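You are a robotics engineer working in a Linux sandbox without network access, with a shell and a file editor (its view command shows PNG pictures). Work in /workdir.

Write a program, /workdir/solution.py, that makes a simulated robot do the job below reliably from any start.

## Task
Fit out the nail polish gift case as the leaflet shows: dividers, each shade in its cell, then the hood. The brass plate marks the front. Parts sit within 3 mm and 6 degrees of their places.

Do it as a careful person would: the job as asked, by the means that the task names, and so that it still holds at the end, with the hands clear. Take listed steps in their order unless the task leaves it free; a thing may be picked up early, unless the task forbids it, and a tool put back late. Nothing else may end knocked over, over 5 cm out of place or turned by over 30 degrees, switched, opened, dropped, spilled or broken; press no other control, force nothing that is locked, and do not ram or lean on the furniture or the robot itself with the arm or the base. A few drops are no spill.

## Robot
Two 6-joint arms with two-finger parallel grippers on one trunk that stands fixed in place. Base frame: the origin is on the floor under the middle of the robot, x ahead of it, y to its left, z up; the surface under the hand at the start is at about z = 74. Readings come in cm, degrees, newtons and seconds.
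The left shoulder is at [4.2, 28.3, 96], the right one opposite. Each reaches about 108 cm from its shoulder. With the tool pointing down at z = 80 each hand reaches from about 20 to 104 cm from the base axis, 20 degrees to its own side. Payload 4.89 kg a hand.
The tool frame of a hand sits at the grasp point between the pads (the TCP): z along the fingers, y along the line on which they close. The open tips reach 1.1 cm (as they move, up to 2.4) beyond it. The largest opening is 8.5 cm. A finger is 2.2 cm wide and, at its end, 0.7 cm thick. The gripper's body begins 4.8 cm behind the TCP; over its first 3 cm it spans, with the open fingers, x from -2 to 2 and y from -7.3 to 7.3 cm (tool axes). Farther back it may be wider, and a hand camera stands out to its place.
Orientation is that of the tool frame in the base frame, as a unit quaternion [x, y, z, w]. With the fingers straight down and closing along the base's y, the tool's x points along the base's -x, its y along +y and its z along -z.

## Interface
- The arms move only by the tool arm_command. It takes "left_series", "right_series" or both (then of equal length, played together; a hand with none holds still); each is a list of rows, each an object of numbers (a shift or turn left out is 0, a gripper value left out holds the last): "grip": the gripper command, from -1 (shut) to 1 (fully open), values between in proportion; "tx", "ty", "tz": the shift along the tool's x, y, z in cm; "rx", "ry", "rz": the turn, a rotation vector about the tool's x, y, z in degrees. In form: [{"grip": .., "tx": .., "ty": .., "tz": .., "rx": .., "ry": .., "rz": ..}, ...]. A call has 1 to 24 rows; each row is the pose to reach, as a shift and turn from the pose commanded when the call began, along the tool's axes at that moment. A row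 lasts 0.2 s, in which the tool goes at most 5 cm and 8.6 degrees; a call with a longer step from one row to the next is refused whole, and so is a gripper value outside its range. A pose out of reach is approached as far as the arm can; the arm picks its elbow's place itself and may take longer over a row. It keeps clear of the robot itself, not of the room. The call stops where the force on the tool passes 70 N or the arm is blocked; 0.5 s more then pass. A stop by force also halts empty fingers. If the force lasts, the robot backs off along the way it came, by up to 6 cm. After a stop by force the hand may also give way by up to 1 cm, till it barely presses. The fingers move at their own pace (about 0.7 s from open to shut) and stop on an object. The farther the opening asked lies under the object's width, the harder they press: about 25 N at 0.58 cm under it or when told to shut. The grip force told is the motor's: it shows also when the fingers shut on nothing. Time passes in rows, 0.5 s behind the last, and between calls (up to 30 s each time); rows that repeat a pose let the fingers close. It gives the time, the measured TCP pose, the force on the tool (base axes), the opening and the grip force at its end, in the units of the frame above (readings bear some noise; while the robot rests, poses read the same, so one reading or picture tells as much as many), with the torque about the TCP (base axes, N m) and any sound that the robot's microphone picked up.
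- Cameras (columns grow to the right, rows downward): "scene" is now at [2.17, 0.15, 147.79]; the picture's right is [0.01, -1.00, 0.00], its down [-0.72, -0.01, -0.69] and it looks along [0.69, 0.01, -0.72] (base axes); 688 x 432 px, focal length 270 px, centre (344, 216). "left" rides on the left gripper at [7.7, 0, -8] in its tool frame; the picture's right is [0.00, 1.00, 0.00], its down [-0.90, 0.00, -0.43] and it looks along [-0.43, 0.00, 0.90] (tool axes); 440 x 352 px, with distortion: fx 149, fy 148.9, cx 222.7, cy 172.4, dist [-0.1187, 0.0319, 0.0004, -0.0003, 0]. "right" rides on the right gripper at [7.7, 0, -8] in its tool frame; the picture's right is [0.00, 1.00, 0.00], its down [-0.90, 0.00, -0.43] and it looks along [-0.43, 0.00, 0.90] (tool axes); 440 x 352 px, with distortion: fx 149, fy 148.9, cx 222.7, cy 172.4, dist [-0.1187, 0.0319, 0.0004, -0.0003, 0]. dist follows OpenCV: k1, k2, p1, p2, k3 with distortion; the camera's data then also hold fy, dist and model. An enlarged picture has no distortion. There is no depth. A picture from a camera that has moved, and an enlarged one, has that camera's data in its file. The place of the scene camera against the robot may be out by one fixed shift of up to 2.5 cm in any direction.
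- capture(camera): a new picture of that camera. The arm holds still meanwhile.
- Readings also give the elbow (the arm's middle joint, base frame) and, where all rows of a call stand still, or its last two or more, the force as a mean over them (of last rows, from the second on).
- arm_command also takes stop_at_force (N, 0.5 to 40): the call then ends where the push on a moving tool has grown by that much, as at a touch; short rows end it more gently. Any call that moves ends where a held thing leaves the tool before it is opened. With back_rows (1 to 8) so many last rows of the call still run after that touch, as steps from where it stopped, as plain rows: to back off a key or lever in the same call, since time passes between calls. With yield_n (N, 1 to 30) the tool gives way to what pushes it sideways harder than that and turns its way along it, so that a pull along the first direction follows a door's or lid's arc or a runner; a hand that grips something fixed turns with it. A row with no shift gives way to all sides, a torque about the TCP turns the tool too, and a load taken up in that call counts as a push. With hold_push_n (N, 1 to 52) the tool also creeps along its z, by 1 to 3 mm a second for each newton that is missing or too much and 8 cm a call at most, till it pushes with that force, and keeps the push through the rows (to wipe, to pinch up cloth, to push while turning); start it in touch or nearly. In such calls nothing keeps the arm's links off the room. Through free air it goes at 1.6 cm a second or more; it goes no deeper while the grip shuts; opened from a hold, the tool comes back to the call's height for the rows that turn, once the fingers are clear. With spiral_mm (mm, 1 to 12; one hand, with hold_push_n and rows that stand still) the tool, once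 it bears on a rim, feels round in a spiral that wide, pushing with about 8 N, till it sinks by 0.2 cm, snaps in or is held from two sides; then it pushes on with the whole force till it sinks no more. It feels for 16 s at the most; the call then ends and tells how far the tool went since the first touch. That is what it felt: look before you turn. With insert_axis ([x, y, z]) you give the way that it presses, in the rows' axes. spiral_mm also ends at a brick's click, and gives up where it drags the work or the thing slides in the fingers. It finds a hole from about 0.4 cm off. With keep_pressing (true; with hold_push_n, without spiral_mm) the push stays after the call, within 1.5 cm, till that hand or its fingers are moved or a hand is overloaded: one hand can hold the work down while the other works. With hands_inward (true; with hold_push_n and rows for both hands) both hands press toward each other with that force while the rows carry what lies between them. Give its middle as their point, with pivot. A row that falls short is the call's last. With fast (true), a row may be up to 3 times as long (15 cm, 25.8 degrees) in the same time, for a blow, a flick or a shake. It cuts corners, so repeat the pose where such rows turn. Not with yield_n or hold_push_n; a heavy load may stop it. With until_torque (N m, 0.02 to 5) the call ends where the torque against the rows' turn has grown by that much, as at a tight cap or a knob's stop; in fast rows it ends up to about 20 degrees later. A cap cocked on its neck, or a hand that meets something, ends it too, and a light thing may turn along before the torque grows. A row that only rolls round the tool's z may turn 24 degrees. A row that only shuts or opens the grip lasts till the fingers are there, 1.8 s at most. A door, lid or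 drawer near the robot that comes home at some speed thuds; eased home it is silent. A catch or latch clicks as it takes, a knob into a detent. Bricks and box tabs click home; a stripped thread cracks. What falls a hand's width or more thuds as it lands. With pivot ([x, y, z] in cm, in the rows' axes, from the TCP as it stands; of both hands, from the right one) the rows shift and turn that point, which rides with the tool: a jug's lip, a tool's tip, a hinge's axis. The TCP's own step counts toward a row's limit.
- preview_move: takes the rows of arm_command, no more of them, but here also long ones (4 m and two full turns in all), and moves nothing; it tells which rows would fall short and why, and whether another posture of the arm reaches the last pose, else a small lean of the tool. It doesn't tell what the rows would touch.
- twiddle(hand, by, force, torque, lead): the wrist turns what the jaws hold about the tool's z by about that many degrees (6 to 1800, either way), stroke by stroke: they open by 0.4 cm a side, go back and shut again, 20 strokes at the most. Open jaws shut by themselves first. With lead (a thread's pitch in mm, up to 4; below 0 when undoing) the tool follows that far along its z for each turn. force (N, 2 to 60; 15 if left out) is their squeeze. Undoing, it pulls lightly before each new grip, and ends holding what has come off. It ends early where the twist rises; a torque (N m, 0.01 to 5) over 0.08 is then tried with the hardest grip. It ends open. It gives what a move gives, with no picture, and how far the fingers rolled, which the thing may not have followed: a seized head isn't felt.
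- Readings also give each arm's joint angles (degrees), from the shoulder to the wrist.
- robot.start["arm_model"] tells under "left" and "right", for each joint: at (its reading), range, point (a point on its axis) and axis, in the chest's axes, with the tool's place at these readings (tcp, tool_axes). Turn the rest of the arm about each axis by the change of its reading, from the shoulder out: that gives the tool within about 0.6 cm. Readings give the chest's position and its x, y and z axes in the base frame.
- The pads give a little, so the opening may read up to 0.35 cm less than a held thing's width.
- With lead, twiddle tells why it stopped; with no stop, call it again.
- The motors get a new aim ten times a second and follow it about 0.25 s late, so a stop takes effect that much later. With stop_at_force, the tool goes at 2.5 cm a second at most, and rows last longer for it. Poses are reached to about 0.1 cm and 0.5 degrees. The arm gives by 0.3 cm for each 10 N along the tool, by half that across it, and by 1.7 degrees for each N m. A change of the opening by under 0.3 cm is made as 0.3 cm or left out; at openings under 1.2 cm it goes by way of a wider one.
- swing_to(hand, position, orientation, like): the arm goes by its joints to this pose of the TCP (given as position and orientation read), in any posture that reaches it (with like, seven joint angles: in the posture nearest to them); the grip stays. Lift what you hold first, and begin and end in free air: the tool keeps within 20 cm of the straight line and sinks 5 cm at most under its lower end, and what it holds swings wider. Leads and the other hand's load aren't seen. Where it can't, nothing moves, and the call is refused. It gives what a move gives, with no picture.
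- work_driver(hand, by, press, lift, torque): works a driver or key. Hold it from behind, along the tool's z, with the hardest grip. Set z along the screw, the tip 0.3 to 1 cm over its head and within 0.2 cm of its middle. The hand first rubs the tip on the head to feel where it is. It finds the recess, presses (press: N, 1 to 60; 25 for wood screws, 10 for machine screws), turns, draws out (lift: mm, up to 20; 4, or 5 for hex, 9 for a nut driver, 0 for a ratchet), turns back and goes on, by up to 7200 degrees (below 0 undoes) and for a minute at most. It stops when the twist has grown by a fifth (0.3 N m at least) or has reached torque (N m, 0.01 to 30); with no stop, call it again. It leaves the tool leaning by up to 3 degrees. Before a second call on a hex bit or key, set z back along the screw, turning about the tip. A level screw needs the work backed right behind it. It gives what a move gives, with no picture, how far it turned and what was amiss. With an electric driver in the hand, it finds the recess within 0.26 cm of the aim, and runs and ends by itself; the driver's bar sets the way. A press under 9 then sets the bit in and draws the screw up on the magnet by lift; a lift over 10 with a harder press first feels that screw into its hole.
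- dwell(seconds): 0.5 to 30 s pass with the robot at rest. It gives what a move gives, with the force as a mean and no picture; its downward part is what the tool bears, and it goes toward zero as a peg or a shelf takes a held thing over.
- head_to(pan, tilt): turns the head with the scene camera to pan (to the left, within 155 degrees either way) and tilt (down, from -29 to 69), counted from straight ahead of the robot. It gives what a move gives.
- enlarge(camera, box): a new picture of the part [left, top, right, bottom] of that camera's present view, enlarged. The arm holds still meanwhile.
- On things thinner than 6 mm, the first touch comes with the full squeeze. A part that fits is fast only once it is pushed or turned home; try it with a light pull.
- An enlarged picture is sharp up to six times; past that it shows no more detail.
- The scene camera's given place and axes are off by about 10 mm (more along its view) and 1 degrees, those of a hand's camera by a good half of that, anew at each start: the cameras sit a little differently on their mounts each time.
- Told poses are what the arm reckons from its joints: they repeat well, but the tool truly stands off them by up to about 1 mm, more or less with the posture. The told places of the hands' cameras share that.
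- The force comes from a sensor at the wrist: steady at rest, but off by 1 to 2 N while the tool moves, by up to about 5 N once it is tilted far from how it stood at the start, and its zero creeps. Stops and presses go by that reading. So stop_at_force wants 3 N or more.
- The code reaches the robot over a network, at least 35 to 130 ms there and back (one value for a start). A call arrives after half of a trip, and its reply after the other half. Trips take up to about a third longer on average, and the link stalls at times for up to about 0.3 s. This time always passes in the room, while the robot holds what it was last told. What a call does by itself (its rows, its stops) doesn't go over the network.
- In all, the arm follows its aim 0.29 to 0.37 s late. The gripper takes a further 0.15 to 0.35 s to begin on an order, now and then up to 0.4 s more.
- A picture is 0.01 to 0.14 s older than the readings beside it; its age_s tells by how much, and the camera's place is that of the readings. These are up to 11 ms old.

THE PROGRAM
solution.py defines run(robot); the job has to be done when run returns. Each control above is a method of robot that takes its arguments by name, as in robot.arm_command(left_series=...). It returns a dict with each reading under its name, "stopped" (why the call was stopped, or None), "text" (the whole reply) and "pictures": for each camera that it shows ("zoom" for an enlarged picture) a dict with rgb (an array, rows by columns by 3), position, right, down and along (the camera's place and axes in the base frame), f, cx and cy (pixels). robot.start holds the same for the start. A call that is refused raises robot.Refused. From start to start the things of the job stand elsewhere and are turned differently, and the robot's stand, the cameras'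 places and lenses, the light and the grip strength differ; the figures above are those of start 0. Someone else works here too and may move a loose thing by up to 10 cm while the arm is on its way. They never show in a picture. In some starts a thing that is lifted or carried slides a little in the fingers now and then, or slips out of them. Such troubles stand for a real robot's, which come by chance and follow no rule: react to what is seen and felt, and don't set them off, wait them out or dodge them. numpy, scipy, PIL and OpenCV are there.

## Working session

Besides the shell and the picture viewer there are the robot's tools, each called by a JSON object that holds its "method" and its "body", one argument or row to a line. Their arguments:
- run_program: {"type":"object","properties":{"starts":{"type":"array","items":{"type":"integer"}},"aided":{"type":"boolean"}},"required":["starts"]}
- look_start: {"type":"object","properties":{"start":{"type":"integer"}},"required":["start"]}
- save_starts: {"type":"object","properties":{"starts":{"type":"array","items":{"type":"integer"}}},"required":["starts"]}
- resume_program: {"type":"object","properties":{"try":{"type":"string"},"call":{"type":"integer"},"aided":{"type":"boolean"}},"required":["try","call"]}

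Start 0 reads:
time_s: 0.0
left_position: [51.27, 22.68, 106.35]
left_orientation: [0.003, 1.0, -0.002, 0.001]
left_wrist_force: [0.0, 0.0, 0.0]
left_wrist_torque: [0.0, 0.0, 0.0]
left_width: 8.53
left_gripper_force: 0.2
left_joint angles: [7.2, -1.5, 0.0, 103.1, 101.8, 89.8, 7.0]
left_elbow: [4.79, 41.41, 138.5]
right_position: [61.44, -17.84, 103.35]
right_orientation: [0.0, 1.0, 0.0, 0.0]
right_wrist_force: [0.0, 0.0, 0.0]
right_wrist_torque: [0.0, 0.0, 0.0]
right_width: 8.53
right_gripper_force: 0.0
right_joint angles: [10.8, 14.9, 0.0, 89.1, 104.0, 90.0, 10.8]
right_elbow: [16.59, -39.31, 137.1]
chest position: [-0.01, -0.01, 95.98]
chest axes: [[1.0, 0.0, 0.0], [0.0, 1.0, 0.0], [0.0, 0.0, 1.0]]
head pan, tilt: [0.8, 46.5]
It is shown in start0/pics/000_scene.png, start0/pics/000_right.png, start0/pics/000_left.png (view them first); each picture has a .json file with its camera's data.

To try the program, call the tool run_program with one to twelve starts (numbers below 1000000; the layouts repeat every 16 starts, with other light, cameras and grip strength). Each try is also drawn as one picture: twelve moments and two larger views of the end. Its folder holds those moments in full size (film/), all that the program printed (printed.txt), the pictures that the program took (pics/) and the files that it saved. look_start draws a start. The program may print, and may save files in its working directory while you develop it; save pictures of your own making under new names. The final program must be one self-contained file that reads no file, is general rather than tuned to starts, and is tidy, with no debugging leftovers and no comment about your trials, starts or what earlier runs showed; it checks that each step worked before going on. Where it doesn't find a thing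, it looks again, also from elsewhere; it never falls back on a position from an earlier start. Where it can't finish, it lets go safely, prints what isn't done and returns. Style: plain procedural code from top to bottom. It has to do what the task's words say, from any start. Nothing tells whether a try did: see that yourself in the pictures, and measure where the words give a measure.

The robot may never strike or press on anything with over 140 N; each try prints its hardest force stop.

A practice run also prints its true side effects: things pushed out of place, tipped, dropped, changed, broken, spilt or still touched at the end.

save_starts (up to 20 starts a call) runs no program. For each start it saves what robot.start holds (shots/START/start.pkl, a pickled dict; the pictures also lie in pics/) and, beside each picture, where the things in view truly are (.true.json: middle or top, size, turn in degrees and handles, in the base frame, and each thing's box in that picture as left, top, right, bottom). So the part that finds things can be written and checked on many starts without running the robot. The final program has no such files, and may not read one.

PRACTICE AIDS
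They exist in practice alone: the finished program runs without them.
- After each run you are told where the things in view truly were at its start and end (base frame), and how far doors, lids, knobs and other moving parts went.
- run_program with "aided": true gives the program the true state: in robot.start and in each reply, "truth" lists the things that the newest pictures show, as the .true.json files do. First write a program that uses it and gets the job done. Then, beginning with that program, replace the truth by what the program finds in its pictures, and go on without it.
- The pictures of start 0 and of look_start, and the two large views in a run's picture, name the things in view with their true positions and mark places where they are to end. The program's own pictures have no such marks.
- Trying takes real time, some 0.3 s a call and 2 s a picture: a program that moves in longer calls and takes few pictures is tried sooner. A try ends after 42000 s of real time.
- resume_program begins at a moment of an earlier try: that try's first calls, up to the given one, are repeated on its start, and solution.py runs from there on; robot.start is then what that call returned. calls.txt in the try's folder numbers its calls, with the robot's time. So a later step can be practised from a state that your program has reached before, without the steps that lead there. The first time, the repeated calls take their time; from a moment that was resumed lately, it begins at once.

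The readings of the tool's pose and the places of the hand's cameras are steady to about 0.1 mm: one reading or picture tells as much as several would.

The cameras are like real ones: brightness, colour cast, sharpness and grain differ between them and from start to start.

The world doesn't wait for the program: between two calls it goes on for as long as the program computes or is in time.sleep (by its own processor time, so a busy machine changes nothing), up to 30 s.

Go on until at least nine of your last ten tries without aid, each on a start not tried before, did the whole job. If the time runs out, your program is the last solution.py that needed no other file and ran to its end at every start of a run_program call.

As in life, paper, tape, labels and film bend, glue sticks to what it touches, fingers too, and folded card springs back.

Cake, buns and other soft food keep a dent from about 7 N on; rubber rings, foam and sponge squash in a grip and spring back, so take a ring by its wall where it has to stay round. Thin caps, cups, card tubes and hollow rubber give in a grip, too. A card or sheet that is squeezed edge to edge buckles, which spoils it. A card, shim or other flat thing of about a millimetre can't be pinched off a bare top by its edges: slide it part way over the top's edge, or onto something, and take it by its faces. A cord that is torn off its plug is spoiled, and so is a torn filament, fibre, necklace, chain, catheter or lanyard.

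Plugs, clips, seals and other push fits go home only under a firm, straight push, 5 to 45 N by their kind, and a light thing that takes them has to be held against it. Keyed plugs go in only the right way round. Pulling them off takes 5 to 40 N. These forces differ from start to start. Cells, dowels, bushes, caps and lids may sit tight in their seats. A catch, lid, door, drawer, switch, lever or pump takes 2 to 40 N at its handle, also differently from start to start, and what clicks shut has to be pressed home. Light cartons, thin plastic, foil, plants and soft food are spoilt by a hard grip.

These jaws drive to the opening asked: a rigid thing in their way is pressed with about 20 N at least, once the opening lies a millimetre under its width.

```bash
cd /workdir; ls -laR . | head -50; cat start0/pics/*.json; nproc; free -g; python3 -c "import cv2, scipy, numpy; print(cv2.__version__, scipy.__version__, numpy.__version__)"; python3 --version
```

```text
.:
total 16
drwxr-xr-x  4 agent agent 4096 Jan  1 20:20 .
drwxr-xr-x 22 root  root  4096 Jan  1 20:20 ..
drwxr-xr-x  2 agent agent 4096 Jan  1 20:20 pics
drwxr-xr-x  3 agent agent 4096 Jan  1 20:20 start0

./pics:
total 8
drwxr-xr-x 2 agent agent 4096 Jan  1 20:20 .
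drwxr-xr-x 4 agent agent 4096 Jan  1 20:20 ..

./start0:
total 12
drwxr-xr-x 3 agent agent 4096 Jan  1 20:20 .
drwxr-xr-x 4 agent agent 4096 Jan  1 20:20 ..
drwxr-xr-x 2 agent agent 4096 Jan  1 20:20 pics

./start0/pics:
total 960
drwxr-xr-x 2 agent agent   4096 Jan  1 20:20 .
drwxr-xr-x 3 agent agent   4096 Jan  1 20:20 ..
-rw-r--r-- 1 agent agent    272 Jan  1  1970 000_left.json
-rw-r--r-- 1 agent agent 255468 Jan  1  1970 000_left.png
-rw-r--r-- 1 agent agent    272 Jan  1  1970 000_right.json
-rw-r--r-- 1 agent agent 219700 Jan  1  1970 000_right.png
-rw-r--r-- 1 agent agent    193 Jan  1  1970 000_scene.json
-rw-r--r-- 1 agent agent 479446 Jan  1  1970 000_scene.png
{"position": [43.63, 22.71, 114.28], "right": [0.0044, 1.0, -0.0034], "down": [0.9014, -0.0025, 0.433], "along": [0.433, -0.0049, -0.9014], "f": 149.0, "cx": 222.7, "cy": 172.4, "fy": 148.9, "dist": [-0.1187, 0.0319, 0.0004, -0.0003, 0], "model": "radial", "age_s": 0.025}{"position": [53.86, -17.77, 111.3], "right": [0.0005, 1.0, -0.0007], "down": [0.9019, -0.0002, 0.432], "along": [0.432, -0.0009, -0.9019], "f": 149.0, "cx": 222.7, "cy": 172.4, "fy": 148.9, "dist": [-0.1187, 0.0319, 0.0004, -0.0003, 0], "model": "radial", "age_s": 0.048}{"position": [2.17, 0.15, 147.79], "right": [0.0142, -0.9999, 0.0], "down": [-0.7247, -0.0103, -0.689], "along": [0.6889, 0.0098, -0.7248], "f": 270.3, "cx": 344.0, "cy": 216.0, "age_s": 0.051}2
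               total        used        free      shared  buff/cache   available
Mem:               3           0           3           0           0           3
Swap:              0           0           0
4.12.0 1.16.1 2.3.5
Python 3.13.15
```

View /workdir/start0/pics/000_scene.png

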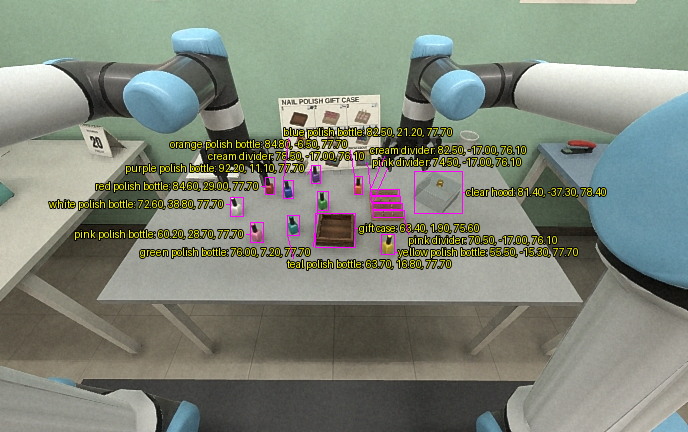

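View /workdir/start0/pics/000_right.png

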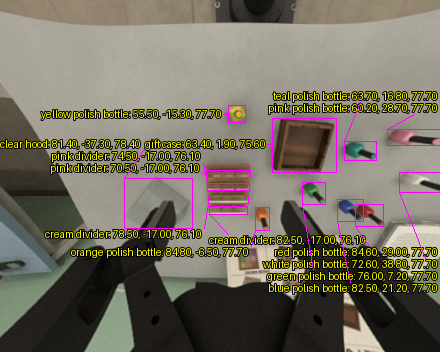

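View /workdir/start0/pics/000_left.png

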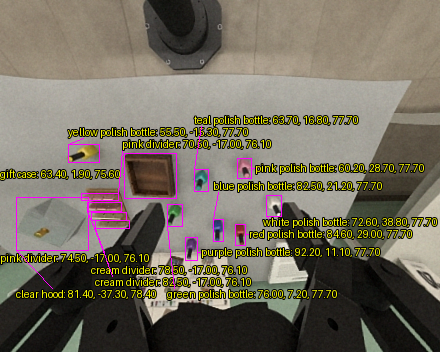

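{"method": "save_starts", "body": {
  "starts": [0,1,2,3,4,5,6,7,8,9,10,11,12,13,14,15]
}}

```text
shots/0: start.pkl, pics/000_scene.true.json, pics/000_right.true.json, pics/000_left.true.json
shots/1: start.pkl, pics/000_scene.true.json, pics/000_right.true.json, pics/000_left.true.json
shots/2: start.pkl, pics/000_scene.true.json, pics/000_right.true.json, pics/000_left.true.json
shots/3: start.pkl, pics/000_scene.true.json, pics/000_right.true.json, pics/000_left.true.json
shots/4: start.pkl, pics/000_scene.true.json, pics/000_right.true.json, pics/000_left.true.json
shots/5: start.pkl, pics/000_scene.true.json, pics/000_right.true.json, pics/000_left.true.json
shots/6: start.pkl, pics/000_scene.true.json, pics/000_right.true.json, pics/000_left.true.json
shots/7: start.pkl, pics/000_scene.true.json, pics/000_right.true.json, pics/000_left.true.json
shots/8: start.pkl, pics/000_scene.true.json, pics/000_right.true.json, pics/000_left.true.json
shots/9: start.pkl, pics/000_scene.true.json, pics/000_right.true.json, pics/000_left.true.json
shots/10: start.pkl, pics/000_scene.true.json, pics/000_right.true.json, pics/000_left.true.json
shots/11: start.pkl, pics/000_scene.true.json, pics/000_right.true.json, pics/000_left.true.json
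shots/12: start.pkl, pics/000_scene.true.json, pics/000_right.true.json, pics/000_left.true.json
shots/13: start.pkl, pics/000_scene.true.json, pics/000_right.true.json, pics/000_left.true.json
shots/14: start.pkl, pics/000_scene.true.json, pics/000_right.true.json, pics/000_left.true.json
shots/15: start.pkl, pics/000_scene.true.json, pics/000_right.true.json, pics/000_left.true.json
```

```bash
cd /workdir; ls -R shots/0; cat shots/0/pics/000_scene.true.json; python3 -c "
import pickle
d=pickle.load(open('shots/0/start.pkl','rb'))
for k,v in d.items():
    if k=='pictures':
        for c,p in v.items(): print(c,{a:(b if a!='rgb' else b.shape) for a,b in p.items()})
    else: print(k,':',v)
"
```

```text
shots/0:
pics
start.pkl

shots/0/pics:
000_left.json
000_left.png
000_left.true.json
000_right.json
000_right.png
000_right.true.json
000_scene.json
000_scene.png
000_scene.true.json
{"time_s": 0.0, "things": [{"name": "gift case", "centre": [63.4, 1.9, 75.6], "size": [12.9, 12.9, 3.2], "yaw": 87.0, "tilt": 0, "foot_top_z": [74.0, 77.2], "box": [315, 213, 355, 247]}, {"name": "pink divider", "centre": [70.5, -17.0, 76.1], "size": [11.0, 0.4, 3.0], "yaw": -90.0, "tilt": 0, "foot_top_z": [74.6, 77.6], "box": [373, 210, 404, 217]}, {"name": "pink divider", "centre": [74.5, -17.0, 76.1], "size": [11.0, 0.4, 3.0], "yaw": -90.0, "tilt": 0, "foot_top_z": [74.6, 77.6], "box": [372, 203, 402, 209]}, {"name": "cream divider", "centre": [78.5, -17.0, 76.1], "size": [11.0, 0.4, 3.0], "yaw": -90.0, "tilt": 0, "foot_top_z": [74.6, 77.6], "box": [371, 196, 400, 202]}, {"name": "cream divider", "centre": [82.5, -17.0, 76.1], "size": [11.0, 0.4, 3.0], "yaw": -90.0, "tilt": 0, "foot_top_z": [74.6, 77.6], "box": [370, 189, 399, 195]}, {"name": "red polish bottle", "centre": [84.6, 29.0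, 77.7], "size": [3.0, 3.0, 7.5], "yaw": 91.0, "tilt": 0, "foot_top_z": [74.0, 81.5], "box": [265, 177, 274, 194]}, {"name": "orange polish bottle", "centre": [84.8, -6.5, 77.7], "size": [3.0, 3.0, 7.5], "yaw": 173.0, "tilt": 0, "foot_top_z": [74.0, 81.5], "box": [354, 176, 362, 194]}, {"name": "yellow polish bottle", "centre": [55.5, -15.3, 77.7], "size": [3.0, 3.0, 7.5], "yaw": -153.0, "tilt": 0, "foot_top_z": [74.0, 81.5], "box": [381, 234, 394, 254]}, {"name": "pink polish bottle", "centre": [60.2, 28.7, 77.7], "size": [3.0, 3.0, 7.5], "yaw": -23.0, "tilt": 0, "foot_top_z": [74.0, 81.5], "box": [250, 222, 263, 242]}, {"name": "white polish bottle", "centre": [72.6, 38.8, 77.7], "size": [3.0, 3.0, 7.5], "yaw": -17.0, "tilt": 0, "foot_top_z": [74.0, 81.5], "box": [230, 197, 243, 216]}, {"name": "green polish bottle", "centre": [76.0, 7.2, 77.7], "size": [3.0, 3.0, 7.5], "yaw": 124.0, "tilt": 0, "foot_top_z": [74.0, 81.5], "box": [317, 191, 328, 210]}, {"name": "purple polish bottle", "centre": [92.2, 11.1, 77.7], "size": [3.0, 3.0, 7.5], "yaw": -153.0, "tilt": 0, "foot_top_z": [74.0, 81.5], "box": [311, 165, 320, 183]}, {"name": "blue polish bottle", "centre": [82.5, 21.2, 77.7], "size": [3.0, 3.0, 7.5], "yaw": 107.0, "tilt": 0, "foot_top_z": [74.0, 81.5], "box": [283, 180, 293, 198]}, {"name": "teal polish bottle", "centre": [63.7, 16.8, 77.7], "size": [3.0, 3.0, 7.5], "yaw": 32.0, "tilt": 0, "foot_top_z": [74.0, 81.5], "box": [287, 215, 299, 235]}, {"name": "clear hood", "centre": [81.4, -37.3, 78.4], "size": [12.8, 12.8, 8.8], "yaw": -133.0, "tilt": 0, "foot_top_z": [74.0, 82.8], "box": [414, 171, 462, 213]}]}stopped : None
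text : time_s: 0.0
left_position: [51.27, 22.68, 106.35]
left_orientation: [0.003, 1.0, -0.002, 0.001]
left_wrist_force: [0.0, 0.0, 0.0]
left_wrist_torque: [0.0, 0.0, 0.0]
left_width: 8.53
left_gripper_force: 0.2
left_joint angles: [7.2, -1.5, 0.0, 103.1, 101.8, 89.8, 7.0]
left_elbow: [4.79, 41.41, 138.5]
right_position: [61.44, -17.84, 103.35]
right_orientation: [0.0, 1.0, 0.0, 0.0]
right_wrist_force: [0.0, 0.0, 0.0]
right_wrist_torque: [0.0, 0.0, 0.0]
right_width: 8.53
right_gripper_force: 0.0
right_joint angles: [10.8, 14.9, 0.0, 89.1, 104.0, 90.0, 10.8]
right_elbow: [16.59, -39.31, 137.1]
chest position: [-0.01, -0.01, 95.98]
chest axes: [[1.0, 0.0, 0.0], [0.0, 1.0, 0.0], [0.0, 0.0, 1.0]]
head pan, tilt: [0.8, 46.5]
time_s : 0.0
left_position : [51.27, 22.68, 106.35]
left_orientation : [0.003, 1.0, -0.002, 0.001]
left_wrist_force : [0.0, 0.0, 0.0]
left_wrist_torque : [0.0, 0.0, 0.0]
left_width : 8.53
left_gripper_force : 0.2
left_joint angles : [7.2, -1.5, 0.0, 103.1, 101.8, 89.8, 7.0]
left_elbow : [4.79, 41.41, 138.5]
right_position : [61.44, -17.84, 103.35]
right_orientation : [0.0, 1.0, 0.0, 0.0]
right_wrist_force : [0.0, 0.0, 0.0]
right_wrist_torque : [0.0, 0.0, 0.0]
right_width : 8.53
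right_gripper_force : 0.0
right_joint angles : [10.8, 14.9, 0.0, 89.1, 104.0, 90.0, 10.8]
right_elbow : [16.59, -39.31, 137.1]
chest position : [-0.01, -0.01, 95.98]
chest axes : [[1.0, 0.0, 0.0], [0.0, 1.0, 0.0], [0.0, 0.0, 1.0]]
head pan, tilt : [0.8, 46.5]
scene {'position': array([  2.17,   0.15, 147.79]), 'right': array([ 0.0142, -0.9999,  0.    ]), 'down': array([-0.7247, -0.0103, -0.689 ]), 'along': array([ 0.6889,  0.0098, -0.7248]), 'f': 270.3, 'cx': 344.0, 'cy': 216.0, 'age_s': 0.051, 'rgb': (432, 688, 3)}
right {'position': array([ 53.86, -17.77, 111.3 ]), 'right': array([ 5.e-04,  1.e+00, -7.e-04]), 'down': array([ 9.019e-01, -2.000e-04,  4.320e-01]), 'along': array([ 4.320e-01, -9.000e-04, -9.019e-01]), 'f': 149.0, 'cx': 222.7, 'cy': 172.4, 'fy': 148.9, 'dist': array([-0.1187,  0.0319,  0.0004, -0.0003,  0.    ]), 'model': 'radial', 'age_s': 0.048, 'rgb': (352, 440, 3)}
left {'position': array([ 43.63,  22.71, 114.28]), 'right': array([ 0.0044,  1.    , -0.0034]), 'down': array([ 0.9014, -0.0025,  0.433 ]), 'along': array([ 0.433 , -0.0049, -0.9014]), 'f': 149.0, 'cx': 222.7, 'cy': 172.4, 'fy': 148.9, 'dist': array([-0.1187,  0.0319,  0.0004, -0.0003,  0.    ]), 'model': 'radial', 'age_s': 0.025, 'rgb': (352, 440, 3)}
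arm_model : {'left': {'at': [7.23, -1.45, 0.0, 103.14, 101.78, 89.83, 6.98], 'range': [[-170.0, 170.0], [-95.0, 112.0], [0.0, 0.0], [2.0, 164.0], [-66.0, 273.0], [-170.0, 170.0], [-175.0, 175.0]], 'point': [[6.0, 42.0, 0.0], [4.26, 28.31, 0.0], [4.26, 28.31, 0.0], [4.85, 41.44, 42.49], [42.93, 36.61, 34.55], [41.33, 24.01, 34.55], [51.26, 22.72, 24.56]], 'axis': [[0.0, 0.0, -1.0], [0.1259, 0.992, 0.0], [0.0, 0.0, 0.0], [0.1259, 0.992, 0.0], [-0.1259, -0.992, 0.0], [0.992, -0.1259, 0.0017], [-0.0013, 0.0032, 1.0]], 'slides': [False, False, False, False, False, False, False], 'tcp': [51.28, 22.67, 10.36], 'tool_axes': [[-1.0, 0.0044, -0.0013], [0.0044, 1.0, -0.0032], [0.0013, -0.0032, -1.0]]}, 'right': {'at': [10.76, 14.93, 0.0, 89.11, 104.04, 90.0, 10.79], 'range': [[-170.0, 170.0], [-95.0, 112.0], [0.0, 0.0], [2.0, 164.0], [-66.0, 273.0], [-170.0, 170.0], [-175.0, 175.0]], 'point': [[6.0, -42.0, 0.0], [3.42, -28.44, 0.0], [3.42, -28.44, 0.0], [16.63, -39.27, 41.07], [53.99, -32.17, 31.56], [51.62, -19.69, 31.56], [61.44, -17.82, 21.56]], 'axis': [[0.0, 0.0, 1.0], [-0.1867, 0.9824, 0.0], [0.0, 0.0, 0.0], [-0.1867, 0.9824, 0.0], [0.1867, -0.9824, 0.0], [-0.9824, -0.1867, 0.0], [0.0, -0.0001, -1.0]], 'slides': [False, False, False, False, False, False, False], 'tcp': [61.44, -17.83, 7.35], 'tool_axes': [[-1.0, 0.0005, 0.0], [0.0005, 1.0, -0.0001], [0.0, -0.0001, -1.0]]}}
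```

```bash
cd /workdir; mkdir -p dev; python3 -c "
import pickle,cv2,numpy as np,json
ims=[]
for s in range(16):
    d=pickle.load(open(f'shots/{s}/start.pkl','rb'))
    ims.append(d['pictures']['scene']['rgb'][:,:,::-1])
    t=json.load(open(f'shots/{s}/pics/000_scene.true.json'))
    print('start',s,d['left_position'],d['right_position'],d['head pan, tilt'],d['pictures']['scene']['position'],d['pictures']['scene']['f'],d['chest position'])
    for x in t['things']: print('   ',x['name'],x['centre'],x['size'],x['yaw'],x['foot_top_z'])
for k in range(4):
    a=[cv2.resize(i[60:330,120:570],None,fx=2,fy=2,interpolation=cv2.INTER_CUBIC) for i in ims[4*k:4*k+4]]
    cv2.imwrite(f'dev/m{k}.png',np.vstack([np.hstack(a[:2]),np.hstack(a[2:])]))
" > dev/starts.txt; head -70 dev/starts.txt; grep -E "^start|case|hood" dev/starts.txt
```

```text
start 0 [51.27, 22.68, 106.35] [61.44, -17.84, 103.35] [0.8, 46.5] [  2.17   0.15 147.79] 270.3 [-0.01, -0.01, 95.98]
    gift case [63.4, 1.9, 75.6] [12.9, 12.9, 3.2] 87.0 [74.0, 77.2]
    pink divider [70.5, -17.0, 76.1] [11.0, 0.4, 3.0] -90.0 [74.6, 77.6]
    pink divider [74.5, -17.0, 76.1] [11.0, 0.4, 3.0] -90.0 [74.6, 77.6]
    cream divider [78.5, -17.0, 76.1] [11.0, 0.4, 3.0] -90.0 [74.6, 77.6]
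    cream divider [82.5, -17.0, 76.1] [11.0, 0.4, 3.0] -90.0 [74.6, 77.6]
    red polish bottle [84.6, 29.0, 77.7] [3.0, 3.0, 7.5] 91.0 [74.0, 81.5]
    orange polish bottle [84.8, -6.5, 77.7] [3.0, 3.0, 7.5] 173.0 [74.0, 81.5]
    yellow polish bottle [55.5, -15.3, 77.7] [3.0, 3.0, 7.5] -153.0 [74.0, 81.5]
    pink polish bottle [60.2, 28.7, 77.7] [3.0, 3.0, 7.5] -23.0 [74.0, 81.5]
    white polish bottle [72.6, 38.8, 77.7] [3.0, 3.0, 7.5] -17.0 [74.0, 81.5]
    green polish bottle [76.0, 7.2, 77.7] [3.0, 3.0, 7.5] 124.0 [74.0, 81.5]
    purple polish bottle [92.2, 11.1, 77.7] [3.0, 3.0, 7.5] -153.0 [74.0, 81.5]
    blue polish bottle [82.5, 21.2, 77.7] [3.0, 3.0, 7.5] 107.0 [74.0, 81.5]
    teal polish bottle [63.7, 16.8, 77.7] [3.0, 3.0, 7.5] 32.0 [74.0, 81.5]
    clear hood [81.4, -37.3, 78.4] [12.8, 12.8, 8.8] -133.0 [74.0, 82.8]
start 1 [60.37, 31.26, 100.31] [53.56, -16.62, 105.3] [0.0, 46.1] [  2.22   0.   147.85] 272.0 [0.0, 0.01, 96.0]
    gift case [74.3, -0.2, 75.6] [12.9, 12.9, 3.2] -94.0 [74.0, 77.2]
    pink divider [70.5, -17.0, 76.1] [11.0, 0.4, 3.0] -90.0 [74.6, 77.6]
    pink divider [74.5, -17.0, 76.1] [11.0, 0.4, 3.0] -90.0 [74.6, 77.6]
    cream divider [78.5, -17.0, 76.1] [11.0, 0.4, 3.0] -90.0 [74.6, 77.6]
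    cream divider [82.5, -17.0, 76.1] [11.0, 0.4, 3.0] -90.0 [74.6, 77.6]
    red polish bottle [85.8, 7.5, 77.7] [3.0, 3.0, 7.5] 175.0 [74.0, 81.5]
    orange polish bottle [91.1, -10.4, 77.7] [3.0, 3.0, 7.5] 32.0 [74.0, 81.5]
    yellow polish bottle [61.7, -10.2, 77.7] [3.0, 3.0, 7.5] 51.0 [74.0, 81.5]
    pink polish bottle [68.9, 16.8, 77.7] [3.0, 3.0, 7.5] -3.0 [74.0, 81.5]
    white polish bottle [77.9, 23.3, 77.7] [3.0, 3.0, 7.5] -97.0 [74.0, 81.5]
    green polish bottle [61.1, 21.2, 77.7] [3.0, 3.0, 7.5] -117.0 [74.0, 81.5]
    purple polish bottle [81.7, 32.0, 77.7] [3.0, 3.0, 7.5] 147.0 [74.0, 81.5]
    blue polish bottle [83.8, 38.4, 77.7] [3.0, 3.0, 7.5] 26.0 [74.0, 81.5]
    teal polish bottle [74.7, 30.1, 77.7] [3.0, 3.0, 7.5] -174.0 [74.0, 81.5]
    clear hood [62.3, -31.5, 78.4] [12.8, 12.8, 8.8] -84.0 [74.0, 82.8]
start 2 [68.17, 40.02, 101.57] [58.17, -17.06, 101.28] [-4.1, 44.9] [  2.35  -0.8  148.09] 332.1 [0.0, -0.01, 95.97]
    gift case [75.7, -0.2, 75.6] [12.9, 12.9, 3.2] 98.0 [74.0, 77.2]
    pink divider [75.5, -17.0, 76.1] [11.0, 0.4, 3.0] -90.0 [74.6, 77.6]
    pink divider [79.5, -17.0, 76.1] [11.0, 0.4, 3.0] -90.0 [74.6, 77.6]
    cream divider [83.5, -17.0, 76.1] [11.0, 0.4, 3.0] -90.0 [74.6, 77.6]
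    cream divider [87.5, -17.0, 76.1] [11.0, 0.4, 3.0] -90.0 [74.6, 77.6]
    red polish bottle [74.8, 14.2, 77.7] [3.0, 3.0, 7.5] 18.0 [74.0, 81.5]
    orange polish bottle [85.9, 19.1, 77.7] [3.0, 3.0, 7.5] -4.0 [74.0, 81.5]
    yellow polish bottle [68.5, -21.3, 77.7] [3.0, 3.0, 7.5] -100.0 [74.0, 81.5]
    pink polish bottle [90.3, -1.5, 77.7] [3.0, 3.0, 7.5] 100.0 [74.0, 81.5]
    white polish bottle [89.9, 9.3, 77.7] [3.0, 3.0, 7.5] -70.0 [74.0, 81.5]
    green polish bottle [61.9, 16.1, 77.7] [3.0, 3.0, 7.5] -7.0 [74.0, 81.5]
    purple polish bottle [67.5, 32.3, 77.7] [3.0, 3.0, 7.5] 11.0 [74.0, 81.5]
    blue polish bottle [76.7, 32.0, 77.7] [3.0, 3.0, 7.5] -177.0 [74.0, 81.5]
    teal polish bottle [94.5, 25.2, 77.7] [3.0, 3.0, 7.5] 84.0 [74.0, 81.5]
    clear hood [79.4, -33.7, 78.4] [12.8, 12.8, 8.8] 156.0 [74.0, 82.8]
start 3 [60.98, 14.56, 108.52] [63.33, -29.74, 101.36] [-14.7, 46.7] [  1.79  -2.72 147.74] 271.8 [0.01, -0.0, 96.0]
    gift case [77.5, -15.5, 75.6] [12.9, 12.9, 3.2] 172.0 [74.0, 77.2]
    pink divider [70.5, -32.0, 76.1] [11.0, 0.4, 3.0] -90.0 [74.6, 77.6]
    pink divider [74.5, -32.0, 76.1] [11.0, 0.4, 3.0] -90.0 [74.6, 77.6]
    cream divider [78.5, -32.0, 76.1] [11.0, 0.4, 3.0] -90.0 [74.6, 77.6]
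    cream divider [82.5, -32.0, 76.1] [11.0, 0.4, 3.0] -90.0 [74.6, 77.6]
    red polish bottle [79.3, 0.8, 77.7] [3.0, 3.0, 7.5] -103.0 [74.0, 81.5]
    orange polish bottle [67.9, 6.7, 77.7] [3.0, 3.0, 7.5] 50.0 [74.0, 81.5]
    yellow polish bottle [74.7, 9.5, 77.7] [3.0, 3.0, 7.5] 167.0 [74.0, 81.5]
    pink polish bottle [59.8, 7.0, 77.7] [3.0, 3.0, 7.5] 144.0 [74.0, 81.5]
    white polish bottle [93.3, -23.8, 77.7] [3.0, 3.0, 7.5] -118.0 [74.0, 81.5]
    green polish bottle [61.4, -12.8, 77.7] [3.0, 3.0, 7.5] 150.0 [74.0, 81.5]
    purple polish bottle [67.6, 0.5, 77.7] [3.0, 3.0, 7.5] -17.0 [74.0, 81.5]
    blue polish bottle [83.2, 17.2, 77.7] [3.0, 3.0, 7.5] -129.0 [74.0, 81.5]
    teal polish bottle [102.1, 4.6, 77.7] [3.0, 3.0, 7.5] -72.0 [74.0, 81.5]
    clear hood [84.6, -51.1, 78.4] [12.8, 12.8, 8.8] -66.0 [74.0, 82.8]
start 4 [67.21, 18.57, 101.88] [68.63, -40.11, 98.65] [-5.4, 45.2] [  2.29  -1.04 148.04] 275.7 [0.01, 0.01, 96.01]
    gift case [78.7, -4.0, 75.6] [12.9, 12.9, 3.2] 77.0 [74.0, 77.2]
    pink divider [75.5, -22.0, 76.1] [11.0, 0.4, 3.0] -90.0 [74.6, 77.6]
    pink divider [79.5, -22.0, 76.1] [11.0, 0.4, 3.0] -90.0 [74.6, 77.6]
    cream divider [83.5, -22.0, 76.1] [11.0, 0.4, 3.0] -90.0 [74.6, 77.6]
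    cream divider [87.5, -22.0, 76.1] [11.0, 0.4, 3.0] -90.0 [74.6, 77.6]
start 0 [51.27, 22.68, 106.35] [61.44, -17.84, 103.35] [0.8, 46.5] [  2.17   0.15 147.79] 270.3 [-0.01, -0.01, 95.98]
    gift case [63.4, 1.9, 75.6] [12.9, 12.9, 3.2] 87.0 [74.0, 77.2]
    clear hood [81.4, -37.3, 78.4] [12.8, 12.8, 8.8] -133.0 [74.0, 82.8]
start 1 [60.37, 31.26, 100.31] [53.56, -16.62, 105.3] [0.0, 46.1] [  2.22   0.   147.85] 272.0 [0.0, 0.01, 96.0]
    gift case [74.3, -0.2, 75.6] [12.9, 12.9, 3.2] -94.0 [74.0, 77.2]
    clear hood [62.3, -31.5, 78.4] [12.8, 12.8, 8.8] -84.0 [74.0, 82.8]
start 2 [68.17, 40.02, 101.57] [58.17, -17.06, 101.28] [-4.1, 44.9] [  2.35  -0.8  148.09] 332.1 [0.0, -0.01, 95.97]
    gift case [75.7, -0.2, 75.6] [12.9, 12.9, 3.2] 98.0 [74.0, 77.2]
    clear hood [79.4, -33.7, 78.4] [12.8, 12.8, 8.8] 156.0 [74.0, 82.8]
start 3 [60.98, 14.56, 108.52] [63.33, -29.74, 101.36] [-14.7, 46.7] [  1.79  -2.72 147.74] 271.8 [0.01, -0.0, 96.0]
    gift case [77.5, -15.5, 75.6] [12.9, 12.9, 3.2] 172.0 [74.0, 77.2]
    clear hood [84.6, -51.1, 78.4] [12.8, 12.8, 8.8] -66.0 [74.0, 82.8]
start 4 [67.21, 18.57, 101.88] [68.63, -40.11, 98.65] [-5.4, 45.2] [  2.29  -1.04 148.04] 275.7 [0.01, 0.01, 96.01]
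    gift case [78.7, -4.0, 75.6] [12.9, 12.9, 3.2] 77.0 [74.0, 77.2]
    clear hood [74.7, -43.0, 78.4] [12.8, 12.8, 8.8] 139.0 [74.0, 82.8]
start 5 [72.03, 28.77, 98.9] [54.37, -30.71, 106.55] [-9.9, 43.7] [  2.37  -1.92 148.32] 276.2 [-0.01, -0.0, 95.99]
    gift case [70.2, -13.5, 75.6] [12.9, 12.9, 3.2] 168.0 [74.0, 77.2]
    clear hood [66.6, -38.5, 78.4] [12.8, 12.8, 8.8] -161.0 [74.0, 82.8]
start 6 [55.2, 24.61, 99.76] [63.13, -28.49, 101.2] [-10.4, 45.4] [  2.13  -1.98 148.  ] 328.0 [-0.0, 0.01, 95.99]
    gift case [83.6, -8.5, 75.6] [12.9, 12.9, 3.2] -11.0 [74.0, 77.2]
    clear hood [78.5, -51.8, 78.4] [12.8, 12.8, 8.8] 140.0 [74.0, 82.8]
start 7 [58.1, 20.99, 107.7] [53.86, -15.34, 104.58] [4.9, 44.1] [  2.44   0.94 148.24] 275.6 [-0.0, -0.01, 96.01]
    gift case [68.8, -5.7, 75.6] [12.9, 12.9, 3.2] 119.0 [74.0, 77.2]
    clear hood [94.5, -38.1, 78.4] [12.8, 12.8, 8.8] 109.0 [74.0, 82.8]
start 8 [63.03, 41.12, 105.4] [62.33, -22.41, 100.89] [-3.0, 45.0] [  2.34  -0.57 148.06] 296.4 [0.0, 0.01, 96.01]
    gift case [80.4, 0.6, 75.6] [12.9, 12.9, 3.2] -90.0 [74.0, 77.2]
    clear hood [94.9, -38.8, 78.4] [12.8, 12.8, 8.8] 147.0 [74.0, 82.8]
start 9 [59.49, 11.88, 105.03] [65.53, -37.01, 102.2] [-11.4, 47.2] [  1.85  -2.11 147.65] 308.2 [0.01, 0.01, 96.01]
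    gift case [52.8, -28.2, 75.6] [12.9, 12.9, 3.2] 100.0 [74.0, 77.2]
    clear hood [78.2, -51.0, 78.4] [12.8, 12.8, 8.8] -98.0 [74.0, 82.8]
start 10 [67.17, 31.81, 105.52] [53.39, -17.06, 105.94] [-10.2, 44.4] [  2.28  -1.96 148.19] 340.3 [-0.0, 0.01, 96.0]
    gift case [74.7, -5.7, 75.6] [12.9, 12.9, 3.2] 84.0 [74.0, 77.2]
    clear hood [83.2, -50.5, 78.4] [12.8, 12.8, 8.8] 171.0 [74.0, 82.8]
start 11 [71.18, 29.94, 98.23] [52.88, -18.59, 104.58] [-9.1, 46.6] [  2.02  -1.7  147.76] 258.8 [-0.01, 0.01, 96.02]
    gift case [77.3, -2.1, 75.6] [12.9, 12.9, 3.2] -91.0 [74.0, 77.2]
    clear hood [78.0, -43.3, 78.4] [12.8, 12.8, 8.8] 18.0 [74.0, 82.8]
start 12 [66.91, 13.12, 100.51] [62.29, -40.91, 103.28] [-10.4, 43.9] [  2.32  -2.   148.27] 295.7 [0.01, -0.01, 95.99]
    gift case [68.8, -13.0, 75.6] [12.9, 12.9, 3.2] -42.0 [74.0, 77.2]
    clear hood [85.7, -49.4, 78.4] [12.8, 12.8, 8.8] -52.0 [74.0, 82.8]
start 13 [55.12, 10.25, 105.9] [60.86, -34.19, 102.35] [-14.8, 44.4] [  2.07  -2.82 148.17] 272.0 [-0.0, -0.0, 96.01]
    gift case [91.6, -10.1, 75.6] [12.9, 12.9, 3.2] -12.0 [74.0, 77.2]
    clear hood [68.3, -53.3, 78.4] [12.8, 12.8, 8.8] 117.0 [74.0, 82.8]
start 14 [58.24, 27.8, 102.92] [54.16, -25.63, 105.33] [-10.2, 46.8] [  1.95  -1.91 147.73] 294.3 [0.0, 0.01, 96.0]
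    gift case [64.2, -6.3, 75.6] [12.9, 12.9, 3.2] 29.0 [74.0, 77.2]
    clear hood [72.4, -46.1, 78.4] [12.8, 12.8, 8.8] -136.0 [74.0, 82.8]
start 15 [56.09, 23.59, 101.87] [50.51, -24.34, 107.74] [-8.3, 46.4] [  2.06  -1.56 147.79] 306.9 [-0.01, -0.0, 96.0]
    gift case [72.3, 0.3, 75.6] [12.9, 12.9, 3.2] -109.0 [74.0, 77.2]
    clear hood [89.8, -37.9, 78.4] [12.8, 12.8, 8.8] -163.0 [74.0, 82.8]
```

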